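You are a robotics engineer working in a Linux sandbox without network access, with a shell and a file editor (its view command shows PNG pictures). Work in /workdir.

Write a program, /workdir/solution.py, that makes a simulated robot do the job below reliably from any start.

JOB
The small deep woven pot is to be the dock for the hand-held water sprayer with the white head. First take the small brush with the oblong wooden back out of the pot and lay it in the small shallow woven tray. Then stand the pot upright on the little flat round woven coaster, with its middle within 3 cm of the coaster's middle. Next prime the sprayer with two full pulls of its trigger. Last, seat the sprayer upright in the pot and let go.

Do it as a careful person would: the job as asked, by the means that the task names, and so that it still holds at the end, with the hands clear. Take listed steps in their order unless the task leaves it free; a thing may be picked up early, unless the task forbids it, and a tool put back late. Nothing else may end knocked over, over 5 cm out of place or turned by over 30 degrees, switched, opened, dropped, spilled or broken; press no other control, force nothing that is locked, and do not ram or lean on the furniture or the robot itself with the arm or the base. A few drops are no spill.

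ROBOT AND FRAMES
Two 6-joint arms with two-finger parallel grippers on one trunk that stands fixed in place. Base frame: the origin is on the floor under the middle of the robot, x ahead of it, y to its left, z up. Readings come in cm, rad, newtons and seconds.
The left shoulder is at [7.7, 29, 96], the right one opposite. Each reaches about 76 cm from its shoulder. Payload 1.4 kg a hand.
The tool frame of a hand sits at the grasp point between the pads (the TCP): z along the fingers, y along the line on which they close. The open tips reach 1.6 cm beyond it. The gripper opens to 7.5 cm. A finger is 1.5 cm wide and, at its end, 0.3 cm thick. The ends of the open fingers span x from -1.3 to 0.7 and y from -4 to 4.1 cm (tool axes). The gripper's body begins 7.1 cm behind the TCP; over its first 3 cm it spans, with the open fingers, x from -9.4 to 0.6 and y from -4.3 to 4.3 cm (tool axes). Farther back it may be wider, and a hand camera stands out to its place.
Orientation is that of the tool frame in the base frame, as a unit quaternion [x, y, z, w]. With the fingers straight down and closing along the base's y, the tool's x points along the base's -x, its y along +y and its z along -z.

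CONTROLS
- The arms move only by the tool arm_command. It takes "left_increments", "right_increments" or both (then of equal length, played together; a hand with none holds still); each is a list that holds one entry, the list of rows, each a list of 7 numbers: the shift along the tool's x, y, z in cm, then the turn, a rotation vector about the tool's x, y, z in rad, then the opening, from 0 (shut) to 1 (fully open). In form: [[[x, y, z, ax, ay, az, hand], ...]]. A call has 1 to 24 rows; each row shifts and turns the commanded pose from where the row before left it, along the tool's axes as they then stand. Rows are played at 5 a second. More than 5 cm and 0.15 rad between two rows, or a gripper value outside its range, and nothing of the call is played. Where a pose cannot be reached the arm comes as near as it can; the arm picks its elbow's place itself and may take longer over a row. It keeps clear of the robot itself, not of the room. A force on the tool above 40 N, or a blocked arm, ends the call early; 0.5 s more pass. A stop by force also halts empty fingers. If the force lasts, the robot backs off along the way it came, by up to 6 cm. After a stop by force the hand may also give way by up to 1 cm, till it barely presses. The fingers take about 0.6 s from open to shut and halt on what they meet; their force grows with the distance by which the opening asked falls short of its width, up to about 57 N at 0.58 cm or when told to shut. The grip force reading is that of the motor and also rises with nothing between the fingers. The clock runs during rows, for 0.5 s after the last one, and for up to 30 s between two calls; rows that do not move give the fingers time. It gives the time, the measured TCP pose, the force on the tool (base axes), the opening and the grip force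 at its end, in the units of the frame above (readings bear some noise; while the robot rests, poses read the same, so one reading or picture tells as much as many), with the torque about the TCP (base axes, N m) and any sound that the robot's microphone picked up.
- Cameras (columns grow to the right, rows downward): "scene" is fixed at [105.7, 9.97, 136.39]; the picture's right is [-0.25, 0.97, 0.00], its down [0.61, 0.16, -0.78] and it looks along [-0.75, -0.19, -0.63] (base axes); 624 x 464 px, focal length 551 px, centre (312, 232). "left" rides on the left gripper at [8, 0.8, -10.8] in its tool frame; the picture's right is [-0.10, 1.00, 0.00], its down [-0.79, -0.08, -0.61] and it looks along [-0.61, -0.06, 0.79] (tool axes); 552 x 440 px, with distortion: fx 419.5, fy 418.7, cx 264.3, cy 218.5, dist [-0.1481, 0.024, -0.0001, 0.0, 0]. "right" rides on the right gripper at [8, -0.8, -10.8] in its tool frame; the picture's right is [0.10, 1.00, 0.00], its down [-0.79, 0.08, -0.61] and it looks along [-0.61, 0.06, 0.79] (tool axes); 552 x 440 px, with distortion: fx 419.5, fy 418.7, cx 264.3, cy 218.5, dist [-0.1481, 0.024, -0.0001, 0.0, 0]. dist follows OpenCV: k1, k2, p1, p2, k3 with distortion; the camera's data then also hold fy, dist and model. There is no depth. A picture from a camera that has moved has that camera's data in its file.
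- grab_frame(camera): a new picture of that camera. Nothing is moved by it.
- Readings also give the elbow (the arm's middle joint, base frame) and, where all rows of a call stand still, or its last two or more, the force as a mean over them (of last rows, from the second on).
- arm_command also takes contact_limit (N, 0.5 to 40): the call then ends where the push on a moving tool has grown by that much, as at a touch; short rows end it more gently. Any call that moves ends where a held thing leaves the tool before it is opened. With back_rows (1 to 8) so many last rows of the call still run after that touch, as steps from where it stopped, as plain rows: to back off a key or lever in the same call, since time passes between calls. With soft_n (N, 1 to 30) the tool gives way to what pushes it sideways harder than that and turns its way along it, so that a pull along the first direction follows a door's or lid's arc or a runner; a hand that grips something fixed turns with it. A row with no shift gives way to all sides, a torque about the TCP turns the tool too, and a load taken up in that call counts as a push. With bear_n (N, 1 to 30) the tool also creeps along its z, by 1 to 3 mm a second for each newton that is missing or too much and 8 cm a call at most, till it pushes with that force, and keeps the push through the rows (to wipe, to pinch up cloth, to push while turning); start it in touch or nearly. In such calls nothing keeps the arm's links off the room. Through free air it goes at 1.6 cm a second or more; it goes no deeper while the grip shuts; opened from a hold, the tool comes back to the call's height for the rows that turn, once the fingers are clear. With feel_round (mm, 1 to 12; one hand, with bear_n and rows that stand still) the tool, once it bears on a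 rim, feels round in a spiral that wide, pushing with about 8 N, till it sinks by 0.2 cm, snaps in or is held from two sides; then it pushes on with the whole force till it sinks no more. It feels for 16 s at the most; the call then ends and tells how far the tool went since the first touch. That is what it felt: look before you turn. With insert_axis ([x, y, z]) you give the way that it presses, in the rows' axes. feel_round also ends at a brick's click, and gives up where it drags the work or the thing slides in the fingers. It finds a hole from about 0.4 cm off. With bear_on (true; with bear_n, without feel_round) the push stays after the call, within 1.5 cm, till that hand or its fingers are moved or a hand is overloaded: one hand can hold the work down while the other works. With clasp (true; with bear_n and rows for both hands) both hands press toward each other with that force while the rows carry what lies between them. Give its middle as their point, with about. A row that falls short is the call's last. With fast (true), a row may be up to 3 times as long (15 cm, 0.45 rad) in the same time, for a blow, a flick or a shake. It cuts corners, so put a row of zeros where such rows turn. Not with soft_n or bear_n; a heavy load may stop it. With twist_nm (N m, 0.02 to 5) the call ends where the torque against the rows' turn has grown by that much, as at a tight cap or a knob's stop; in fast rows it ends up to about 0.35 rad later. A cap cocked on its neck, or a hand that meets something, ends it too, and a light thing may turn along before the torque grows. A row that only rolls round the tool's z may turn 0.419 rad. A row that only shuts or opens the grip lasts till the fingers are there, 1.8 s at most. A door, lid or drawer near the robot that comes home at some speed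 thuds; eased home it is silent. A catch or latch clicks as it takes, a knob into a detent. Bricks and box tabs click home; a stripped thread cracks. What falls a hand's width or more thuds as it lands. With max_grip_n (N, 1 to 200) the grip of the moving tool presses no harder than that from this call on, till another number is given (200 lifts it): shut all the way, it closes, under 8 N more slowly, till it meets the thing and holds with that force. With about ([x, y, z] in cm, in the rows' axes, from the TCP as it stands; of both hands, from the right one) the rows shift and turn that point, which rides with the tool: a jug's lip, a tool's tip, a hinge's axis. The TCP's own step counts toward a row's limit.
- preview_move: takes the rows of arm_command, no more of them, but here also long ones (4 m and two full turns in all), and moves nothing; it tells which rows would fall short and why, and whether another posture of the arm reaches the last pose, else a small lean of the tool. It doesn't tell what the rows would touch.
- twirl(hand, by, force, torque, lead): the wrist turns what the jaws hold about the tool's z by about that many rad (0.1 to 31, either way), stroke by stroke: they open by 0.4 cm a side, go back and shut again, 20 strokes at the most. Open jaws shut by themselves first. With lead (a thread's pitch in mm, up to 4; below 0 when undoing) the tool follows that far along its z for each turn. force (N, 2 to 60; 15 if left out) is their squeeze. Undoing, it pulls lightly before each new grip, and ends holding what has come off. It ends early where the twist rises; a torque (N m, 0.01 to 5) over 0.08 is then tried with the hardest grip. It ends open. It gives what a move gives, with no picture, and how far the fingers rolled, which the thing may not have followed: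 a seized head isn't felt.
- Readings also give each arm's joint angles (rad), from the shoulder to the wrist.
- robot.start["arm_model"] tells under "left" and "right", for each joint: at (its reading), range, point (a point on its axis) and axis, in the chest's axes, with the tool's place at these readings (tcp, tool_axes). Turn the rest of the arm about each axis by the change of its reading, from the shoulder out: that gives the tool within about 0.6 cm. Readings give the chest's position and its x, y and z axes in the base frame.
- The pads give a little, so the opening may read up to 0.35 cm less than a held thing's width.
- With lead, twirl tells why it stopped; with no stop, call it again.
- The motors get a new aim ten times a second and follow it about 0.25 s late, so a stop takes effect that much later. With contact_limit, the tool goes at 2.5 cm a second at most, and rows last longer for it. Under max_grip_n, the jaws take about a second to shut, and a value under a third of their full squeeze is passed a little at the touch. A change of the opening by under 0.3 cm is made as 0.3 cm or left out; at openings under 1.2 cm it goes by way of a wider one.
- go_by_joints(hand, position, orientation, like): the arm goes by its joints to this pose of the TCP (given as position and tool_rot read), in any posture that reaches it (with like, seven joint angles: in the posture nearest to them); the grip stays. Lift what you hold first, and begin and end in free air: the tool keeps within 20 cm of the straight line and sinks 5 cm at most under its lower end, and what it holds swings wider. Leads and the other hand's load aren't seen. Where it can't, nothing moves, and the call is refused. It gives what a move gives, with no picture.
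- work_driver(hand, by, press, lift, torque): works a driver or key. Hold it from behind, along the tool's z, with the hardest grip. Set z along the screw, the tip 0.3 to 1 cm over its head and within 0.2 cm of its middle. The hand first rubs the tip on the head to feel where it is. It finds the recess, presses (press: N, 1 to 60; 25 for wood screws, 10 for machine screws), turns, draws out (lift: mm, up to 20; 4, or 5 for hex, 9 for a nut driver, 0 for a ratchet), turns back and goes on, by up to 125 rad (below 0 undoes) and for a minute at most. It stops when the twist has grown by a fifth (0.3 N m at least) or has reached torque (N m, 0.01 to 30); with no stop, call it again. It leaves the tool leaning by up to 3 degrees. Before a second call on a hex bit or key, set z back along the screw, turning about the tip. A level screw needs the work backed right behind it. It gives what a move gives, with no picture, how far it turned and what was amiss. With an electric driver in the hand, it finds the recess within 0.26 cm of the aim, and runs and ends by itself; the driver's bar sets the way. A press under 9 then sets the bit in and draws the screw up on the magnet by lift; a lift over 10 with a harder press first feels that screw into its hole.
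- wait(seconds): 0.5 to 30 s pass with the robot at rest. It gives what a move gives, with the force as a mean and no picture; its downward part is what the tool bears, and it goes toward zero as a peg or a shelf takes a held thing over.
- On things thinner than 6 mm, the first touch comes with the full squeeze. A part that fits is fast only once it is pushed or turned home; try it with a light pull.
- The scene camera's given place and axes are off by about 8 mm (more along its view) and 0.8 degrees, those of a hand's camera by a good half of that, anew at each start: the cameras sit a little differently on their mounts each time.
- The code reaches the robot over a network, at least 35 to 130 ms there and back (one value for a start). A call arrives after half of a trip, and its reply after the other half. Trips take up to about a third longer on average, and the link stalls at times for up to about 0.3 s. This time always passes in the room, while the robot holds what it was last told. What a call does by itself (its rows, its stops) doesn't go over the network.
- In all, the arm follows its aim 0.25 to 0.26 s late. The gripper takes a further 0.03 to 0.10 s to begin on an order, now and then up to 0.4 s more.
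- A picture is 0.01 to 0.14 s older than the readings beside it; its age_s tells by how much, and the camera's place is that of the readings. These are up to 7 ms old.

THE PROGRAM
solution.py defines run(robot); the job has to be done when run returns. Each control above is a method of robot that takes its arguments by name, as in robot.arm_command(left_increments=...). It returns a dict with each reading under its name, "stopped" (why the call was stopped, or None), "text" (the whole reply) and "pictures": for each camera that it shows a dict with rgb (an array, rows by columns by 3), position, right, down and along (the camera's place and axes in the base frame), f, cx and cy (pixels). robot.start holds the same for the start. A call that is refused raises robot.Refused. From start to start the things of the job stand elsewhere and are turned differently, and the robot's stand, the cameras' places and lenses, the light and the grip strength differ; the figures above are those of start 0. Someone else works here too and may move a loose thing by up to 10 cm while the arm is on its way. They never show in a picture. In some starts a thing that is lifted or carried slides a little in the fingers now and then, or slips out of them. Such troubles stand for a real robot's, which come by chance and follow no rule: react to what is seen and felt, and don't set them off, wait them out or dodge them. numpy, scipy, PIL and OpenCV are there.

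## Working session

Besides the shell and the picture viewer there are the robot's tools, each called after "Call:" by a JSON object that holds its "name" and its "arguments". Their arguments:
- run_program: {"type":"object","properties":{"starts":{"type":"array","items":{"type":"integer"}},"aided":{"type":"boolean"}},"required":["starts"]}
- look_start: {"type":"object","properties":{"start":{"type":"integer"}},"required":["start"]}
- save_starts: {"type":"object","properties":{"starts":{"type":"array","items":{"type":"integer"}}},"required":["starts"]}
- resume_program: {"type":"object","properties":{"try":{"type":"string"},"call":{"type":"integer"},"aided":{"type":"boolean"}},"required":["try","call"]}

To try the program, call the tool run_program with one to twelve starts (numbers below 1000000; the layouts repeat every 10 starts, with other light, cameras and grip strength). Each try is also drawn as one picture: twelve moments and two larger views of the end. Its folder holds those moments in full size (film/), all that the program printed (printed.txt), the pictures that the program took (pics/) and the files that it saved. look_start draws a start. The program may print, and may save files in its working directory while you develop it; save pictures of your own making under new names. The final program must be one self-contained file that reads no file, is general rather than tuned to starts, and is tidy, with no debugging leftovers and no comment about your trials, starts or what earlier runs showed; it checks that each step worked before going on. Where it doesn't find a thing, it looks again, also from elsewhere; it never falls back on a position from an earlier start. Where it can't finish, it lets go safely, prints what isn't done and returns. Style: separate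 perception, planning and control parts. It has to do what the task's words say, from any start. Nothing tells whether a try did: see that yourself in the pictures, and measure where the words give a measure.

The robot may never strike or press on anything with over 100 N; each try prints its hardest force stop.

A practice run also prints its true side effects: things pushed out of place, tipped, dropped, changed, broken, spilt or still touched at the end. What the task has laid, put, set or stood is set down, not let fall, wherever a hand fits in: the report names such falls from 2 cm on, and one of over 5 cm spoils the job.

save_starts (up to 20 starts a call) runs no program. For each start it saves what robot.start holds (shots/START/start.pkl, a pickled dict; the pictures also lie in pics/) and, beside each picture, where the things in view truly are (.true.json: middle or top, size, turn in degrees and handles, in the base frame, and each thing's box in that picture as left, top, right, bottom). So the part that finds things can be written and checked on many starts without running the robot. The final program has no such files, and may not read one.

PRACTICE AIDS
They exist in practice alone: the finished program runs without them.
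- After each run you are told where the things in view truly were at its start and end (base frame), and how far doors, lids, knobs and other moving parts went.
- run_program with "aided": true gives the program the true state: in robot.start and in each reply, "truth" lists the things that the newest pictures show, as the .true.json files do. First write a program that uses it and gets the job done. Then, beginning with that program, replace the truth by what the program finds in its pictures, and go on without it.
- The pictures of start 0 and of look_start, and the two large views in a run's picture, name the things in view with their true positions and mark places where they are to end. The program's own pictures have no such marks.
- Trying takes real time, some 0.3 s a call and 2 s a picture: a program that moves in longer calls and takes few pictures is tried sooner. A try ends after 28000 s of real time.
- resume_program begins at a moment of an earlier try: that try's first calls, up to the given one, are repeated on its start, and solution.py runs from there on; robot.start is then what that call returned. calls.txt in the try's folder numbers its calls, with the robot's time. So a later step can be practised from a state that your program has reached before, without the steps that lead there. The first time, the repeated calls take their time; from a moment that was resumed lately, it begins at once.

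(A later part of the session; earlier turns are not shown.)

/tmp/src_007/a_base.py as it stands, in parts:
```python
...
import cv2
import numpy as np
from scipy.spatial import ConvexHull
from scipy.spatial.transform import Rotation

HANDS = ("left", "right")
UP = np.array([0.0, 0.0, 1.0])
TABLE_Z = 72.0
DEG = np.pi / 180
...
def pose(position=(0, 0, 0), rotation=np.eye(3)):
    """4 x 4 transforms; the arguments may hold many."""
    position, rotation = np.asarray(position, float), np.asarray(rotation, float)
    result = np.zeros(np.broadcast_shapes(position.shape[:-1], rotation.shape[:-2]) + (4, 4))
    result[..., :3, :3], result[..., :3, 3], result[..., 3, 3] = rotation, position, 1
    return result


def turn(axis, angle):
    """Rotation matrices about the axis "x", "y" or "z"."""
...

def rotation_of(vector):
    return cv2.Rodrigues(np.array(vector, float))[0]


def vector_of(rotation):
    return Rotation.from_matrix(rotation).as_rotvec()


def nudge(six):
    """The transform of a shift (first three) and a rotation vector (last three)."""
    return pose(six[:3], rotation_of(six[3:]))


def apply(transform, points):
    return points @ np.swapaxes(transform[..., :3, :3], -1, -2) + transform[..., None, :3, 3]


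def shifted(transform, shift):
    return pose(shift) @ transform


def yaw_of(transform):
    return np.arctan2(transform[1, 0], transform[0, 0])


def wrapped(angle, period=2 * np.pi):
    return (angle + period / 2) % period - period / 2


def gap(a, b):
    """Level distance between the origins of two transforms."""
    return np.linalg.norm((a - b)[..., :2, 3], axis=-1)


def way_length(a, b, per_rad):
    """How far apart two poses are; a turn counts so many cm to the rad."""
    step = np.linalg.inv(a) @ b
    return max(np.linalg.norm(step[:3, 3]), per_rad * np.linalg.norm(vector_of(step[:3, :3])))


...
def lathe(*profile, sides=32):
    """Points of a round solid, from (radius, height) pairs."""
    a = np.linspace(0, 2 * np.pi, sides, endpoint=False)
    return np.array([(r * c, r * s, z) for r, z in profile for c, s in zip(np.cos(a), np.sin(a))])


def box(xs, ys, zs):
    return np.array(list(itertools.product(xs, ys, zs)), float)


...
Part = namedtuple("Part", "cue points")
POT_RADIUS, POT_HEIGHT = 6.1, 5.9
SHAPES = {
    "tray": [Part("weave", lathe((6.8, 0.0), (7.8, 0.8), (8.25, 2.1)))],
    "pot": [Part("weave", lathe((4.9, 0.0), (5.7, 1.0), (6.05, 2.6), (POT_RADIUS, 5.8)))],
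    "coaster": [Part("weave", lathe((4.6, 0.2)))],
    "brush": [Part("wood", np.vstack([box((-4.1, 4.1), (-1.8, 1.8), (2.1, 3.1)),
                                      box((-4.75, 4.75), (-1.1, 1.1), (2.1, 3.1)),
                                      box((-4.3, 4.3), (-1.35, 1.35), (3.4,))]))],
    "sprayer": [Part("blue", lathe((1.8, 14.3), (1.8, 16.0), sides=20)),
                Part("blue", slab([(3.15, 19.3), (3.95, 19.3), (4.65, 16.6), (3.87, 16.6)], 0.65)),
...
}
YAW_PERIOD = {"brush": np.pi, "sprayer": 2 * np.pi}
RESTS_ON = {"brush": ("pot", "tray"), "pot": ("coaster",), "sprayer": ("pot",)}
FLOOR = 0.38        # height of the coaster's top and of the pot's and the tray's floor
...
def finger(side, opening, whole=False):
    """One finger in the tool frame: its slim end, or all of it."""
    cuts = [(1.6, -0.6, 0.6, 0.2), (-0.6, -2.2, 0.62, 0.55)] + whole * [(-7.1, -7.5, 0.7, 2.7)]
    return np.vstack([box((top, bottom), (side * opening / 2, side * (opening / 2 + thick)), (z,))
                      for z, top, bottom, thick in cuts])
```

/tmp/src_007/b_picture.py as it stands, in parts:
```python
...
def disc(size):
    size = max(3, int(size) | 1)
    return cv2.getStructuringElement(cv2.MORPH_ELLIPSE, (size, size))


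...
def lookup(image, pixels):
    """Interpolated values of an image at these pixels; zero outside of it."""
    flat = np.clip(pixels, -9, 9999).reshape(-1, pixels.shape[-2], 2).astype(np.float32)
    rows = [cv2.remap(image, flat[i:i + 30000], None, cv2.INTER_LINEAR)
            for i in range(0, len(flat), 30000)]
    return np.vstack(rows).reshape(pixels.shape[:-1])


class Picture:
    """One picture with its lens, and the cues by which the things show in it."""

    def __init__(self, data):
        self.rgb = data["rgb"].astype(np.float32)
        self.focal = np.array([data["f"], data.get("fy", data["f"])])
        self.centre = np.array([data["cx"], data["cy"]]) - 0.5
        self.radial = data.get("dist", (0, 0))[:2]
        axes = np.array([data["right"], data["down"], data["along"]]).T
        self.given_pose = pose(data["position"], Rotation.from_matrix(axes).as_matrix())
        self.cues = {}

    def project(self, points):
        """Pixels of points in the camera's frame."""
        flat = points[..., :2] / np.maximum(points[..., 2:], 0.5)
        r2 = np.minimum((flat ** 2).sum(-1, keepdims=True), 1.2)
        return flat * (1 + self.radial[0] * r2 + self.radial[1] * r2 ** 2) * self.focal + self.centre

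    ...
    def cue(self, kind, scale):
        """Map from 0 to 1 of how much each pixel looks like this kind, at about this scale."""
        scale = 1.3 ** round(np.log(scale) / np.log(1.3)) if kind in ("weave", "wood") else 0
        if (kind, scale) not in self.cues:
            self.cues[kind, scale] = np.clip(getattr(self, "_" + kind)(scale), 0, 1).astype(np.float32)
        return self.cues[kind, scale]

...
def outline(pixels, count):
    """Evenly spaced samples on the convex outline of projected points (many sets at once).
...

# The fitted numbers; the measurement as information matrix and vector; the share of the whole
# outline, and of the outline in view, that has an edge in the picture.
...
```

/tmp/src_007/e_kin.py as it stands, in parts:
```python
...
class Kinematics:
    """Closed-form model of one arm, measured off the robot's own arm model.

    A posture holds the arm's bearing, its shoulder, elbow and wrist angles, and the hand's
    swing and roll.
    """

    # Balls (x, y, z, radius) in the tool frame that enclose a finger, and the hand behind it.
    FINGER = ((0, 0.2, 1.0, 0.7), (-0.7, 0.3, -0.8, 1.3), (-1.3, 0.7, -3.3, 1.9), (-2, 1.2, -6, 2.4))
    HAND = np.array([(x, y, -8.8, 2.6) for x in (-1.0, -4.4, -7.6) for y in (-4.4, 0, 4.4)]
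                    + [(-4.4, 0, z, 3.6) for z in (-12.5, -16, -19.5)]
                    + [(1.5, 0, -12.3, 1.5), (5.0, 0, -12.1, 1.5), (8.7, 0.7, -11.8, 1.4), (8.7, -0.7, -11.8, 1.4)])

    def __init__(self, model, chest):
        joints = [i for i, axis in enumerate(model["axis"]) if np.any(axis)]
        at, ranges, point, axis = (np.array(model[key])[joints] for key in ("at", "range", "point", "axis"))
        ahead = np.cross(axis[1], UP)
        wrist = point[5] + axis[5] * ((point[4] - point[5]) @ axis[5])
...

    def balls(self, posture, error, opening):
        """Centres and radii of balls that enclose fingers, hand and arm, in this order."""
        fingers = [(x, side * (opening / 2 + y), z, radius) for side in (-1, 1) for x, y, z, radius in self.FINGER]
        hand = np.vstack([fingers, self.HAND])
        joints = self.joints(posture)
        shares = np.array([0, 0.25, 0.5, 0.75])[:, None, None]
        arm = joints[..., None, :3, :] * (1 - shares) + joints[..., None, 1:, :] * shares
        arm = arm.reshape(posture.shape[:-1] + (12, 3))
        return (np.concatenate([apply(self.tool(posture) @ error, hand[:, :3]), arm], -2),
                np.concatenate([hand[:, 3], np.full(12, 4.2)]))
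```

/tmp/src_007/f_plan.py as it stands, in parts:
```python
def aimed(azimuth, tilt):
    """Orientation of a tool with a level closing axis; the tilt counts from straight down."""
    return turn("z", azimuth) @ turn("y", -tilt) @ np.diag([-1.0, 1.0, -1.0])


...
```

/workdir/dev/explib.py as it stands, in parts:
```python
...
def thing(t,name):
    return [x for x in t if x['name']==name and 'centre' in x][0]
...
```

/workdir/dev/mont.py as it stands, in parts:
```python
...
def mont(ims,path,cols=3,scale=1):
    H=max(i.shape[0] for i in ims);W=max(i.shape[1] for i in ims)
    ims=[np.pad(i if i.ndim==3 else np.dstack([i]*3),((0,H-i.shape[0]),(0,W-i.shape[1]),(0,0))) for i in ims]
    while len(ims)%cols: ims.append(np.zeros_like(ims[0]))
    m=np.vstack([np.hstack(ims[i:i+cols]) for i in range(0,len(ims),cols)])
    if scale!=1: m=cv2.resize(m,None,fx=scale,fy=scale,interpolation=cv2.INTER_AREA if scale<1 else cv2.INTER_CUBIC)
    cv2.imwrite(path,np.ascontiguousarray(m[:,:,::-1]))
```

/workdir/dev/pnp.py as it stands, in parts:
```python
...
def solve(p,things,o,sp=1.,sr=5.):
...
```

```bash
cd /workdir/dev; python - <<'E'
import re
s=open('src/a_base.py').read()
s=s.replace('''def rotation_of(vector):
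    return cv2.Rodrigues(np.array(vector, float))[0]


def vector_of(rotation):
    return Rotation.from_matrix(rotation).as_rotvec()


def nudge(six):
    """The transform of a shift (first three) and a rotation vector (last three)."""
    return pose(six[:3], rotation_of(six[3:]))
''','''def rotation_of(vector):
    return Rotation.from_rotvec(vector).as_matrix()


def vector_of(rotation):
    return Rotation.from_matrix(rotation).as_rotvec()


def nudge(six):
    """The transform of a shift (first three) and a rotation vector (last three)."""
    return pose(six[..., :3], rotation_of(six[..., 3:]))


def six_of(transform):
    return np.concatenate([transform[..., :3, 3], vector_of(transform[..., :3, :3])], -1)
''')
s=s.replace('''def wrapped(''','''def lean_of(transform):
    return np.arccos(transform[..., 2, 2].clip(-1, 1))


def wrapped(''')
s=s.replace('''    step = np.linalg.inv(a) @ b
    return max(np.linalg.norm(step[:3, 3]), per_rad * np.linalg.norm(vector_of(step[:3, :3])))
''','''    step = six_of(inv(a) @ b)
    return np.maximum(np.linalg.norm(step[..., :3], axis=-1), per_rad * np.linalg.norm(step[..., 3:], axis=-1))
''')
s=s.replace('''import numpy as np
''','''import numpy as np
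from numpy.linalg import inv
''')
s=s.replace('''    "brush": [Part("wood", np.vstack([box((-4.1, 4.1), (-1.8, 1.8), (2.1, 3.1)),
                                      box((-4.75, 4.75), (-1.1, 1.1), (2.1, 3.1)),
                                      box((-4.3, 4.3), (-1.35, 1.35), (3.4,))]))],
''','''    "brush": [Part("wood", np.vstack([box((-4.1, 4.1), (-1.8, 1.8), (2.75, 3.1)),
                                      box((-4.75, 4.75), (-1.1, 1.1), (2.75, 3.1)),
                                      box((-4.3, 4.3), (-1.35, 1.35), (3.4,))])),
              Part(None, box((-4.3, 4.3), (-1.5, 1.5), (0.0, 2.1)))],
''')
s=s.replace('''YAW_PERIOD = {"brush": np.pi, "sprayer": 2 * np.pi}
''','''POINTS = {name: np.vstack([part.points for part in parts]) for name, parts in SHAPES.items()}
ROUND = ("tray", "pot", "coaster")
''')
open('src/a_base.py','w').write(s)

s=open('src/b_picture.py').read()
s=s.replace('''    def __init__(self, data):
        self.rgb = data["rgb"].astype(np.float32)''','''    def __init__(self, camera, data):
        self.camera, self.rgb = camera, data["rgb"].astype(np.float32)''')
s=s[:s.index('# The fitted numbers;')]+'''# A measurement of a small step away from a pose, as information matrix and vector; how many
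# points of the outline have an edge in the picture, and their share of those in view.
Match = namedtuple("Match", "matrix vector count share")
SCATTER = np.random.default_rng(0).normal(size=(900, 6)) * np.repeat([0, 0.15, 0.4, 1, 1.4], [1, 99, 200, 400, 200])[:, None]


class Sighting:
    """Matches the parts of one thing against one picture; poses are in the camera's frame."""

    PROBE = {"weave": 0.7, "wood": 0.6, "blue": 0.3, "dark": 0.15}   # cm either side of an outline
    CONTRAST = {"weave": 0.25, "wood": 0.3, "blue": 0.35, "dark": 0.06}
    SEARCH = {"weave": 1.2, "wood": 0.7, "blue": 0.6, "dark": 0.2}   # cm within which edges are sought

    def __init__(self, picture, parts, hidden, near):
        self.picture, self.all_parts = picture, parts
        self.parts = [p for p in parts if p.cue]
        self.kind = self.parts[0].cue
        self.middle = self.parts[0].points.mean(0)
        self.seen = np.ones(picture.rgb.shape[:2], np.float32) - hidden
        self.cue = picture.cue(self.kind, float(self.scale(near)))

    def scale(self, place):
        return self.picture.scale(apply(place, self.middle[None]))[..., 0]

    def stepped(self, place, steps):
        """The poses after small steps, which turn the thing about the middle of its first part."""
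        return place @ pose(self.middle) @ nudge(steps) @ pose(-self.middle)

    def fill(self, places):
        """How much the middle of the first part looks like the thing at each pose; a cheap test."""
        core = self.middle + np.abs(self.parts[0].points - self.middle).max(0)[[1, 1, 2]] * lathe((0.7, 0.3), sides=6)
        return lookup(self.cue * self.seen, self.picture.project(apply(places, core))).mean(-1)

    def score(self, places, parts=None):
        """Contrast across the outline at each pose (to 1), and the share of the outline in view."""
        reach = np.maximum(self.PROBE[self.kind] * self.scale(places), 1.5)[..., None, None]
        contrast, shown = [], []
        for part in self.parts[:parts]:
            *_, pixel, normal = outline(self.picture.project(apply(places, part.points)), 24)
            inner, outer = pixel - reach * normal, pixel + reach * normal
            seen = lookup(self.seen, inner) * lookup(self.seen, outer)
            contrast.append(seen * (lookup(self.cue, inner) - lookup(self.cue, outer)))
            shown.append(seen)
        weights = np.array([2.0] + [1.0] * (len(shown) - 1))
        return (np.average(np.mean(values, -1), 0, weights) for values in (contrast, shown))

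    def edges(self, place, search):
        """Outline points, their normals, their edges in the picture, and how many are in view."""
        scale = float(self.scale(place))
        width = int(max(3, self.PROBE[self.kind] * scale))
        reach = int(max(5, 2 * search * self.SEARCH[self.kind] * scale))
        offsets = 0.5 * (np.arange(-reach - width, reach + width) + 0.5)
        found, in_view = [], 0
        for part in self.parts:
            first, second, share, _, normal = outline(self.picture.project(apply(place, part.points)), 60)
            points = part.points[first] + share[:, None] * (part.points[second] - part.points[first])
            pixel = self.picture.project(apply(place, points))
            probes = pixel[:, None] + offsets[:, None] * normal[:, None]
            sums = np.pad(np.cumsum(lookup(self.cue, probes), 1), ((0, 0), (1, 0)))
            step = (2 * sums[:, width:-width] - sums[:, :-2 * width] - sums[:, 2 * width:]) / width
            best = np.argmax(step - 0.05 * np.linspace(-1, 1, 2 * reach + 1) ** 2, axis=1)
            edge = pixel + 0.5 * (best - reach)[:, None] * normal
            across = np.array([-0.5, 0, 0.5])[:, None] * width * normal[:, None]
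            shown = (lookup(self.seen, pixel[:, None] + across).min(1) > 0.9) & ~self.screened(part, place, points)
            good = (shown & (step.max(1) > self.CONTRAST[self.kind]) & (best > 0) & (best < 2 * reach)
                    & (lookup(self.seen, edge[:, None] + across).min(1) > 0.9))
            found.append((points[good], normal[good], edge[good]))
            in_view += shown.sum()
        return *(np.vstack(column) for column in zip(*found)), in_view

    def screened(self, part, place, points):
        """Which points of a part lie behind, or at the joint with, another part of the thing."""
        eye = inv(place)[:3, 3]
        rays = (eye - points) / np.linalg.norm(eye - points, axis=1, keepdims=True)
        way = points[:, None] + np.arange(0, 8, 0.5)[:, None] * rays[:, None]
        result = np.zeros(len(points), bool)
        for other in self.all_parts:
            if other is not part:
                faces = ConvexHull(other.points).equations
                result |= ((way @ faces[:, :3].T + faces[:, 3]).max(-1) < 0.08).any(1)
        return result

    def guess(self, place, covariance):
        """The likely step away from a pose after which the outline has the most contrast."""
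        root, best = np.linalg.cholesky(covariance), np.zeros(6)
        for draws in (SCATTER, 0.25 * SCATTER[::3]):
            draws = best + draws
            score, _ = self.score(self.stepped(place, draws @ root.T))
            best = draws[np.argmax(score - 0.004 * (draws ** 2).sum(1))]
        return root @ best

    def fit(self, place, covariance):
        """Measures the step from a pose to where the picture shows the thing; None if it doesn't."""
        step, prior = self.guess(place, covariance), inv(4 * covariance)
        noise = 0.7 + {"weave": 0.07, "wood": 0.06}.get(self.kind, 0.01) * float(self.scale(place))
        trials = np.vstack([np.zeros(6), 1e-4 * np.eye(6)])
        for search in (1.0, 0.8, 0.6, 0.5):
            points, normal, edge, in_view = self.edges(self.stepped(place, step), search)
            if len(points) < 8:
                return None
            for _ in range(3):
                misses = ((edge - self.picture.project(apply(self.stepped(place, step + trials), points))) * normal).sum(-1)
                miss, slope = misses[0], (misses[0] - misses[1:]).T / 1e-4
                spread = max(noise, 1.5 * np.median(np.abs(miss)))
                weight = 0.2 / noise ** 2 / (1 + (miss / spread) ** 2) ** 2
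                matrix, vector = slope.T @ (weight[:, None] * slope), slope.T @ (weight * (miss + slope @ step))
                step = np.linalg.solve(prior + matrix, vector)
        count = (np.abs(miss) < 2.7 * noise).sum()
        return Match(matrix, vector, count, count / in_view)
'''
open('src/b_picture.py','w').write(s)
E
cat > src/d_world.py <<'E'


class World:
    """Where the things and the hands truly are: one Kalman filter over all pictures.

    Beside the things' poses it keeps the errors of the scene camera, of each hand camera's mount,
    of each arm's joint readings, and a rest of each hand's error that drifts as the arm moves.
    """

    SPREAD = {"scene": [0.9, 0.9, 1.4] + 3 * [0.8 * DEG], "mount": 3 * [0.45] + 3 * [0.45 * DEG],
              "joints": DEG * np.array([1.5, 2.5, 3.5, 5.0, 2.5, 3.5]), "drift": 3 * [0.35] + 3 * [0.7 * DEG],
              "upright": [1, 1, 0.03, 0.004, 0.004, 0.15], "tumbled": [1, 1, 0.3, 0.08, 0.08, 0.15],
              "held": [0.4, 0.15, 0.4, 0.03, 0.07, 0.04]}

    def __init__(self, start):
        keys = [("scene", None), *itertools.product(("mount", "joints", "drift"), HANDS), *SHAPES]
        self.slot = {key: np.arange(6 * i, 6 * i + 6) for i, key in enumerate(keys)}
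        self.numbers = np.zeros(6 * len(keys))
        self.covariance = np.diag(np.concatenate([self.SPREAD.get(key[0], np.zeros(6)) for key in keys]) ** 2)
        self.arms = {h: Kinematics(start["arm_model"][h], np.array(start["chest position"])) for h in HANDS}
        self.anchor, self.held, self.read, self.opening, self.posture, self.mount = {}, {}, {}, {}, {}, {}
        self.take_readings(start)
        for hand in HANDS:
            self.mount[hand] = inv(self.read[hand]) @ Picture(hand, start["pictures"][hand]).given_pose
            # The joints' errors turn the hand, but before the shoulder they hardly shift the fingertips.
            posture = self.arms[hand].posture(pose(self.arms[hand].base + (28, 0, -8), aimed(0, 0.25)))[0]
            slope = self.slope(lambda numbers: self.hand_error(hand, posture, numbers))
            self.update(slope, Match(np.diag([5.0, 5, 5, 0, 0, 0]), np.zeros(6), 0, 0), np.zeros((6, 6)))

    # ---- the filter ----

    def slope(self, pose_of):
        """How a pose that is a function of the numbers changes with each of them."""
        return six_of(inv(pose_of(self.numbers)) @ pose_of(self.numbers + 1e-5 * np.eye(len(self.numbers)))).T / 1e-5

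    def update(self, slope, match, bias):
        """Takes in a measurement with this covariance of its bias, unless it is too far off."""
        spread = np.eye(6) + match.matrix @ (slope @ self.covariance @ slope.T + bias)
        if match.vector @ np.linalg.solve(spread @ match.matrix + 1e-6 * np.eye(6), match.vector) > 25:
            return False
        gain = self.covariance @ slope.T @ inv(spread)
        self.numbers = self.numbers + gain @ match.vector
        covariance = self.covariance - gain @ match.matrix @ slope @ self.covariance
        self.covariance = (covariance + covariance.T) / 2
        return True

    def loosen(self, key, spread, keep=1.0):
        """Keeps this share of what is known about one slot, and adds this much doubt."""
        slot = self.slot[key]
        self.numbers[slot] *= keep
        self.covariance[slot] *= keep
        self.covariance[:, slot] *= keep
        self.covariance[slot, slot] += np.square(spread) * (1, 1, 1, 1, 1, key not in ROUND or key in self.held.values())

    def own(self, key, numbers):
        return (self.numbers if numbers is None else numbers)[..., self.slot[key]]

    def snapshot(self):
        return self.numbers.copy(), self.covariance.copy(), dict(self.anchor)

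    def restore(self, snapshot):
        self.numbers, self.covariance, self.anchor = snapshot

    # ---- the robot ----

    def take_readings(self, reply):
        for hand in HANDS:
            self.read[hand] = pose(reply[hand + "_position"], Rotation.from_quat(reply[hand + "_tool_rot"]).as_matrix())
            self.opening[hand] = reply[hand + "_opening"]
            posture = self.arms[hand].posture(self.read[hand])[0]
            change = np.linalg.norm(posture - self.posture.get(hand, posture))
            keep = np.exp(-change / 1.5 - min(change, 0.03))
            self.posture[hand] = posture
            self.loosen(("drift", hand), np.sqrt(1 - keep ** 2) * np.array(self.SPREAD["drift"]), keep)

    def hand_error(self, hand, posture, numbers=None):
        """Takes the tool frame as it is read in this posture to the true one."""
        arm = self.arms[hand]
        return (inv(arm.tool(posture)) @ arm.tool(posture + self.own(("joints", hand), numbers))
                @ nudge(self.own(("drift", hand), numbers)))

    def tool(self, hand, numbers=None):
        return self.read[hand] @ self.hand_error(hand, self.posture[hand], numbers)

    def as_read(self, hand, tools):
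        """What the readings are with the hand truly at these poses."""
        posture = self.arms[hand].posture(tools)[0] - self.own(("joints", hand), None)
        return tools @ inv(self.hand_error(hand, posture))

    def balls(self, hand, posture, opening):
        return self.arms[hand].balls(posture + self.own(("joints", hand), None), opening)

    def lens(self, hand, numbers=None):
        """The hand camera in the tool frame."""
        return self.mount[hand] @ nudge(self.own(("mount", hand), numbers))

    def eye(self, picture, numbers=None):
        if picture.camera == "scene":
            return picture.given_pose @ nudge(self.own(("scene", None), numbers))
        return self.tool(picture.camera, numbers) @ self.lens(picture.camera, numbers)

    # ---- the things ----

    def standing(self):
        """The things that have been found and are in no hand."""
        return [name for name in SHAPES if name in self.anchor and name not in self.held.values()]

    def place(self, name, numbers=None):
        step = nudge(self.own(name, numbers))
        for hand, load in self.held.items():
            if load == name:
                return self.tool(hand, numbers) @ step @ self.anchor[name]
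        return self.anchor[name] @ step

    def base_of(self, name):
        """The thing that this one stands in or on, if any."""
        bases = [base for base in RESTS_ON.get(name, ()) if base in self.standing()]
        return next((base for base in bases if gap(self.place(name), self.place(base)) < 6), None)

    def grounded(self, name, places):
        """These poses of a thing, raised or lowered until it rests on the table or on a base."""
        floor = TABLE_Z
        for base in set(RESTS_ON.get(name, ())) & set(self.standing()):
            floor = np.where(gap(places, self.place(base)) < 6, self.place(base)[2, 3] + FLOOR, floor)
        lowest = (places[..., 2, :3] @ POINTS[name].T).min(-1) + places[..., 2, 3]
        return shifted(places, (floor - lowest)[..., None] * UP)

    def expect(self, name, place, spread=1.0):
        """A thing rests about here, give or take so many cm."""
        upright = lean_of(place) < 10 * DEG
        if upright:
            place = pose(place[:3, 3], turn("z", yaw_of(place)))
        self.anchor[name] = self.grounded(name, place)
        doubt = np.array(self.SPREAD["upright" if upright else "tumbled"])
        self.loosen(name, doubt * (spread, spread, 1, 1, 1, 1), keep=0.0)

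    def take(self, hand, name, tool_in_thing):
        self.held[hand], self.anchor[name] = name, inv(tool_in_thing)
        self.loosen(name, self.SPREAD["held"], keep=0.0)

    def release(self, hand):
        name = self.held[hand]
        place = self.place(name)
        del self.held[hand]
        self.expect(name, pose(place[:3, 3], turn("z", yaw_of(place))))


class Eyes:
    """Takes pictures and brings the world up to date with them."""

    ORDER = ("sprayer", "tray", "pot", "coaster", "brush")
    AREA = ((24, 86), (-46, 46))
    # How a thing may come to rest when it has fallen, as turns from upright.
    TUMBLES = {"brush": [turn("y", angle * DEG) for angle in (18, 32, 46, 60)]}

    def __init__(self, robot, world):
        self.robot, self.world = robot, world
        self.finger_views = dict.fromkeys(HANDS, 0)

    def look(self, cameras, lost=()):
        return self.study([Picture(c, self.robot.grab_frame(camera=c)["pictures"][c]) for c in cameras], lost)

    def study(self, pictures, lost=()):
        """Tells for each thing which cameras saw it.

        Things are sought around their last place when they are missing there, and lost things all
        over the table.
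        """
        world, seen, missed = self.world, {name: set() for name in SHAPES}, set(lost)
        for name in world.held.values():
            world.loosen(name, 0.5 * np.array(world.SPREAD["held"]))
        for picture in pictures:
            if picture.camera in HANDS and picture.camera not in world.held and self.finger_views[picture.camera] < 3:
                self.finger_views[picture.camera] += self.see_fingers(picture)
            names = [name for name in self.ORDER if name in world.anchor]
            matches = {name: self.track(picture, name) for name in names}
            if picture.camera in HANDS and not any(matches.values()) and any(matches[n] is False and seen[n] for n in names):
                world.loosen(("drift", picture.camera), 3 * np.array(world.SPREAD["drift"]))
                matches = {name: self.track(picture, name) for name in names if seen[name]}
            for name, match in matches.items():
                if match:
                    seen[name].add(picture.camera)
                elif match is False and pictures[0].camera == "scene":
                    missed.add(name)
        for name in self.ORDER:
            if name == "brush" and name not in world.anchor and "pot" in world.anchor:
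                world.expect(name, world.place("pot"))
            if name in missed and not seen[name] and name not in world.held.values():
                seen[name] = self.relocate(pictures, name, name in lost and name != "brush")
        return seen

    # ---- what a picture can show ----

    def hidden(self, picture, name):
        """Pixels in which the robot or another thing may hide this thing."""
        world, eye = self.world, self.world.eye(picture)
        to_camera, mask = inv(eye), np.zeros(picture.rgb.shape[:2], np.uint8)
        own = apply(world.place(name), SHAPES[name][0].points) if name in world.anchor else np.array([[999, 0, TABLE_Z]])
        distance = np.linalg.norm(own - eye[:3, 3], axis=1).max()
        for hand in HANDS:
            if hand == picture.camera:
                mask |= self.own_fingers(picture)
                continue
            centres, radii = world.balls(hand, world.posture[hand], world.opening[hand])
            for centre, radius in zip(apply(to_camera, centres), radii):
                if 6 < centre[2] < distance + 3 and np.abs(centre[:2]).max() < centre[2]:
                    pixel = tuple(int(v) for v in picture.project(centre))
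                    cv2.circle(mask, pixel, int((radius + 0.5) * picture.scale(centre)), 1, -1)
        for other in world.anchor.keys() - {name}:
            points, place = apply(world.place(other), POINTS[other]), to_camera @ world.place(other)
            alike = SHAPES[other][0].cue == SHAPES[name][0].cue
            before = (points[:, 2].max() > own[:, 2].min()
                      and gap(eye, world.place(other)) < np.linalg.norm((own - eye[:3, 3])[:, :2], axis=1).max() + 3)
            if (alike or before) and not (other == "coaster" and name in world.anchor and world.base_of(name) == other):
                cover = picture.cover([apply(place, part.points) for part in SHAPES[other]])
                if (name, other) == ("brush", "pot"):
                    cover &= 1 - picture.cover([apply(place, lathe((POT_RADIUS - 0.4, POT_HEIGHT)))])
                mask |= cv2.dilate(cover, disc(0.8 * picture.scale(place[:3, 3])))
        return mask

    def own_fingers(self, picture):
        solids = [finger(side, self.world.opening[picture.camera], whole=True) for side in (-1, 1)]
        solids.append(box((-9.4, 0.8), (-7, 7), (-7.0, -7.6)))
        return cv2.dilate(picture.cover([apply(inv(self.world.lens(picture.camera)), s) for s in solids]), disc(9))

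    def sighting(self, picture, name):
        world = self.world
        near = world.place(name) if name in world.anchor else pose((*np.mean(self.AREA, 1), TABLE_Z))
        return Sighting(picture, SHAPES[name], self.hidden(picture, name), inv(world.eye(picture)) @ near)

    # ---- following what is known ----

    def measure(self, sighting, place_of, least_share, bias):
        """Fits a shape near its believed pose and, if it matches, takes that into the filter."""
        world = self.world
        slope = world.slope(lambda numbers: place_of(numbers) @ pose(sighting.middle))
        bias = np.diag(np.square(bias * np.array([1, 1, 0.7, 0.15, 0.15, 0.15])))
        match = sighting.fit(place_of(world.numbers), slope @ world.covariance @ slope.T + bias)
        return bool(match and match.count >= 14 and match.share >= least_share and world.update(slope, match, bias)) and match

    def see_fingers(self, picture):
        """Finds how a camera sits on its mount, from the ends of the open fingers."""
        def place_of(numbers):
            return inv(self.world.lens(picture.camera, numbers))

        parts = [Part("dark", finger(side, self.world.opening[picture.camera])) for side in (-1, 1)]
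        parts.append(Part(None, box((-3, 1), (-6, 6), (-0.45, -0.7))))
        return bool(self.measure(Sighting(picture, parts, 0, place_of(None)), place_of, 0.75, 0.02))

    def track(self, picture, name):
        """A match if the picture shows a thing where it is believed, False if not; None if it can't tell."""
        def place_of(numbers):
            return inv(self.world.eye(picture, numbers)) @ self.world.place(name, numbers)

        place, sighting = place_of(None), self.sighting(picture, name)
        _, shown = sighting.score(place)
        if shown < 0.2:
            return None
        self.world.loosen(name, 0.05 * np.array(self.world.SPREAD["upright"]))
        return self.measure(sighting, place_of, 0.62, 0.05 + 2 / sighting.scale(place)) or (False if shown > 0.4 else None)

    # ---- finding what is not ----

    def search(self, views, name, attitude, spans):
        """The score and the pose with which a thing in this attitude matches some pictures best."""
        def best(places, count, test):
            score = sum(test(sighting, to_camera @ places) for sighting, to_camera in views)
            order = np.argsort(-score, kind="stable")[:count]
            return places[order], score[order[0]]

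        def contrast(sighting, places, parts=None):
            return next(sighting.score(places, parts))

        upright, step = lean_of(attitude) < DEG, 1.0 if name in ROUND else 0.6
        resting = pose(-(attitude @ views[0][0].middle) * (1, 1, 0), attitude)
        spots = np.stack(np.meshgrid(*(np.arange(a, b, step) for a, b in spans), 0), -1).reshape(-1, 3)
        places, _ = best(self.world.grounded(name, pose(spots) @ resting), 3000, Sighting.fill)
        if name not in ROUND:
            places = best(places, 80, lambda *view: contrast(*view, 1))[0] if name == "sprayer" else places[:200]
            spins = pose(rotation=turn("z", np.arange(0, 360, 10) * DEG))
            places = (places[:, None] @ inv(resting) @ spins @ resting).reshape(-1, 4, 4)
        doubt = step * np.array([0.6, 0.6, 0, 0, 0.15 * (not upright), 0.1 * (name not in ROUND)])
        for share in (1, 0.5):
            places = views[0][0].stepped(best(places, 10, contrast)[0][:, None], share * doubt * SCATTER[::12])
            places = self.world.grounded(name, places.reshape(-1, 4, 4))
        places, score = best(places, 1, contrast)
        return score * (1 if upright else 0.93), places[0]

    def relocate(self, pictures, name, anywhere):
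        """Seeks a thing anew. One picture has to show it clearly, and most must agree."""
        world = self.world
        if name not in world.anchor and not anywhere:
            return set()
        before, last = world.snapshot(), world.place(name) if name in world.anchor else None
        contents = [other for other in world.standing() if world.base_of(other) == name]
        spans = self.AREA if anywhere else [(c - 14, c + 14) for c in last[:2, 3]]
        views = [(self.sighting(picture, name), inv(world.eye(picture))) for picture in pictures]
        attitudes = [np.eye(3)] + self.TUMBLES.get(name, [])
        world.expect(name, max((self.search(views, name, a, spans) for a in attitudes), key=lambda found: found[0])[1], 3.0)
        matches = {picture.camera: self.track(picture, name) for picture in pictures}
        seen = {camera for camera, match in matches.items() if match}
        clear = any(matches[c].share > 0.8 and matches[c].count > 20 + 6 * len(views[0][0].parts) for c in seen)
        if not clear or sum(match is False for match in matches.values()) > len(seen):
            world.restore(before)
            return set()
        for other in contents:
            world.expect(other, shifted(world.place(other), (world.place(name) - last)[:3, 3]))
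        return seen
E
python - <<'E'
s=open('/workdir/dev/src/e_kin.py').read()
s=s.replace('''    FINGER = ((0, 0.2, 1.0, 0.7), (-0.7, 0.3, -0.8, 1.3), (-1.3, 0.7, -3.3, 1.9), (-2, 1.2, -6, 2.4))
''','''    FINGER = ((0, 0.1, 1.2, 0.45), (-0.1, 0.3, -0.7, 0.6), (-1.5, 0.3, -0.7, 0.6), (-0.2, 0.6, -2.8, 0.8),
              (-1.7, 0.6, -2.8, 0.8), (-3.2, 0.6, -2.8, 0.8), (-0.7, 1.0, -5.2, 1.4), (-4.5, 1.0, -5.2, 1.4))
''')
s=s.replace("def balls(self, posture, error, opening):","def balls(self, posture, opening):").replace("apply(self.tool(posture) @ error, hand[:, :3])","apply(self.tool(posture), hand[:, :3])")
open('/workdir/dev/src/e_kin.py','w').write(s)
E
cat > lib.py <<'E'
import glob,pickle,json,sys,os,time
for _f in sorted(glob.glob(os.environ.get('SRC','/workdir/dev/src')+'/*.py')): exec(compile(open(_f).read(),_f,'exec'))
from mont import mont
np.set_printoptions(precision=2,suppress=True,linewidth=200)
NAMES={'small bristle brush':'brush','small woven tray':'tray','woven pot':'pot','woven coaster':'coaster','water sprayer':'sprayer'}
YAW_PERIOD={'brush':np.pi,'sprayer':2*np.pi}
def truth_poses(T):
    o={}
    for t in T:
        if t['name'] in NAMES and 'centre' in t:
            n=NAMES[t['name']]; y=t['yaw']*DEG+(np.pi if n=='sprayer' else 0)
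            o[n]=pose([*t['centre'][:2],t['foot_top_z'][0]],turn('z',y)@turn('y',t.get('tilt',0)*DEG))
    return o
def draw(im,pic,parts,place,col=(0,255,0),k=2):
    for p in parts:
        if p.cue:
            h=cv2.convexHull(np.round(((pic.project(apply(place,p.points))+.5)*k-.5)*16).astype(np.int32))
            cv2.polylines(im,[h],True,col,1,cv2.LINE_AA,4)
def big(pic,k=2): return cv2.resize(pic.rgb.astype(np.uint8),None,fx=k,fy=k,interpolation=cv2.INTER_CUBIC)
def tcp(r,h): return pose(r[h+'_position'],Rotation.from_quat(r[h+'_tool_rot']).as_matrix())
def shot(s): return pickle.load(open(f'/workdir/shots/{s}/start.pkl','rb'))
def shot_truth(s): return truth_poses(json.load(open(f'/workdir/shots/{s}/pics/000_scene.true.json'))['things'])
def unpack(r):
    r=dict(r); r['pictures']={c:{**p,'rgb':cv2.imdecode(p['rgb'],1)} for c,p in r['pictures'].items()}; return r
def load(run): return pickle.load(open(glob.glob(f'/workdir/runs/{run}')[0]+'/log.pkl','rb'))
def err(w,n,T):
    e=(w.place(n)-T[n])[:2,3]; ye=wrapped(yaw_of(w.place(n))-yaw_of(T[n]),YAW_PERIOD.get(n,1e-9))/DEG
    return np.r_[e,ye,(lean_of(w.place(n))-lean_of(T[n]))/DEG]
LAST={}
fit0=Sighting.fit
def _fit2(self,place,cov):
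    m=fit0(self,place,cov); LAST.update(match=m,pre=place,place=self.stepped(place,np.linalg.solve(inv(4*cov)+m.matrix,m.vector)) if m else None,sighting=self); return m
Sighting.fit=_fit2
TR=[]
track0=Eyes.track
def _track(self,pic,n):
    LAST.clear(); r=track0(self,pic,n)
    if LAST: TR.append(dict(LAST,name=n,cam=pic.camera,ok=r,pic=pic))
    return r
Eyes.track=_track
def trtext(t): m=t['match']; return f"{t['name'][:3]}{'' if t['ok'] else ' XX'} {m.count if m else 0}/{m.share if m else 0:.2f}"
E
cat > t2.py <<'E'
from lib import *
rng=range(int(sys.argv[1]),int(sys.argv[2])); E={n:[] for n in SHAPES}; F=[]; TT=[]
for s in rng:
    d=shot(s); T=shot_truth(s); w=World(d); ey=Eyes(None,w); t0=time.time(); o=f'{s:3d}';bad=0;es={}; TR.clear()
    pics=[Picture(c,d['pictures'][c]) for c in ('scene',*HANDS)]
    seen=ey.study(pics[:1],SHAPES); 
    for n in SHAPES:
        if not seen[n]: o+=f' {n} not in scene;'; bad=1
    s2=ey.study(pics[1:],[n for n in SHAPES if not seen[n]]); F.append(sum(ey.finger_views.values()))
    for n in SHAPES:
        if not(seen[n] or s2[n]): o+=f' {n} NOT FOUND'; continue
        es[n]=err(w,n,T); E[n].append(es[n]-np.r_[err(w,'pot',T)[:2],0,0])
        if np.hypot(*es[n][:2])>1.6 or np.abs(es[n][2:]).max()>6: o+=f' {n}{es[n]}'; bad=1
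    TT.append(time.time()-t0)
    if bad or '-v' in sys.argv or any(t['ok'] is False for t in TR): print(o,' | '.join(t['cam'][0]+' '+trtext(t) for t in TR if not t['ok'] or '-v' in sys.argv))
for n in E: print(n,np.median(E[n],0),np.std(E[n],0))
print('fingers',np.mean(F)/2,'time',np.mean(TT))
E
python t2.py 0 4 -v 2>&1 | tail -20
```

```text
  0 brush[ 3.73 -0.61 48.69 30.69] s spr 133/0.92 | s tra 59/0.98 | s pot 59/0.98 | s coa 60/1.00 | s bru 45/0.80 | l spr 139/0.97 | l pot 45/1.00 | l coa 20/1.00 | l bru XX 0/0.00 | r tra 54/0.98 | r pot 43/0.90 | r coa 60/1.00 | r bru XX 15/0.31
  1 brush not in scene; s spr 131/0.93 | s tra 59/0.98 | s pot 57/0.95 | s coa 60/1.00 | s bru 46/0.78 | l spr 90/0.80 | l pot 43/1.00 | l coa 60/1.00 | l bru XX 11/0.25 | r spr 45/0.94 | r tra 55/0.96 | r pot 46/0.84 | r coa 28/1.00 | r bru XX 15/0.29 | l bru 40/1.00 | r bru 49/1.00
  2 coaster not in scene; brush[-0.51  0.5   5.34 12.38] s spr 105/0.83 | s tra 42/0.89 | s pot 60/1.00 | s coa 20/1.00 | s bru 48/0.83 | l spr 57/0.97 | l tra XX 8/0.89 | l pot 23/0.74 | l bru 32/1.00 | r tra 46/0.96 | r pot 47/0.89 | r bru 43/0.78 | r coa 60/1.00
  3 brush[  1.09   1.68 -24.55  24.06] s spr 112/0.93 | s tra 60/1.00 | s pot 58/0.97 | s coa 60/1.00 | s bru 45/0.82 | l tra 16/0.94 | l pot 15/0.71 | l coa 44/1.00 | r tra 36/1.00 | r pot 32/0.97 | r coa 41/1.00 | r bru XX 10/0.43
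tray [0.06 0.01 0.   0.01] [0.09 0.18 0.   0.01]
pot [ 0.    0.   -0.    0.01] [0.   0.   0.   0.01]
coaster [ 0.25 -0.   -0.    0.01] [0.18 0.13 0.   0.  ]
brush [ 0.73  0.18  3.17 18.22] [ 1.7   0.61 26.32 11.7 ]
sprayer [ 0.1   0.07 -0.09  0.01] [0.17 0.35 0.58 0.01]
fingers 0.625 time 2.758879005908966
```

```bash
cd /workdir/dev; cat > t3.py <<'E'
from lib import *
ims=[]
for s in map(int,sys.argv[1:]):
    d=shot(s); T=shot_truth(s); w=World(d); ey=Eyes(None,w); pic=Picture('scene',d['pictures']['scene'])
    for n in T: w.expect(n,T[n],.02)
    for n in ('sprayer','tray','pot','coaster'): ey.track(pic,n)
    si=ey.sighting(pic,'brush'); pl=inv(w.eye(pic))@w.place('brush'); c=pic.project(apply(pl,si.middle[None]))[0].astype(int); k=3
    im=big(pic,k); cu=cv2.resize(np.dstack([si.cue*255,si.cue*255,np.maximum(si.cue,1-si.seen)*255]).astype(np.uint8),None,fx=k,fy=k,interpolation=cv2.INTER_CUBIC)
    for a in (im,cu):
        draw(a,pic,SHAPES['brush'],pl,(0,255,0),k); ims.append(a[max(0,(c[1]-45)*k):(c[1]+45)*k,max(0,(c[0]-52)*k):(c[0]+52)*k])
mont(ims,'../view/a.png',6)
E
python t3.py 0 1 2 3 4 5 6 7 8 2>&1 | tail
```

```text
(no output)
```

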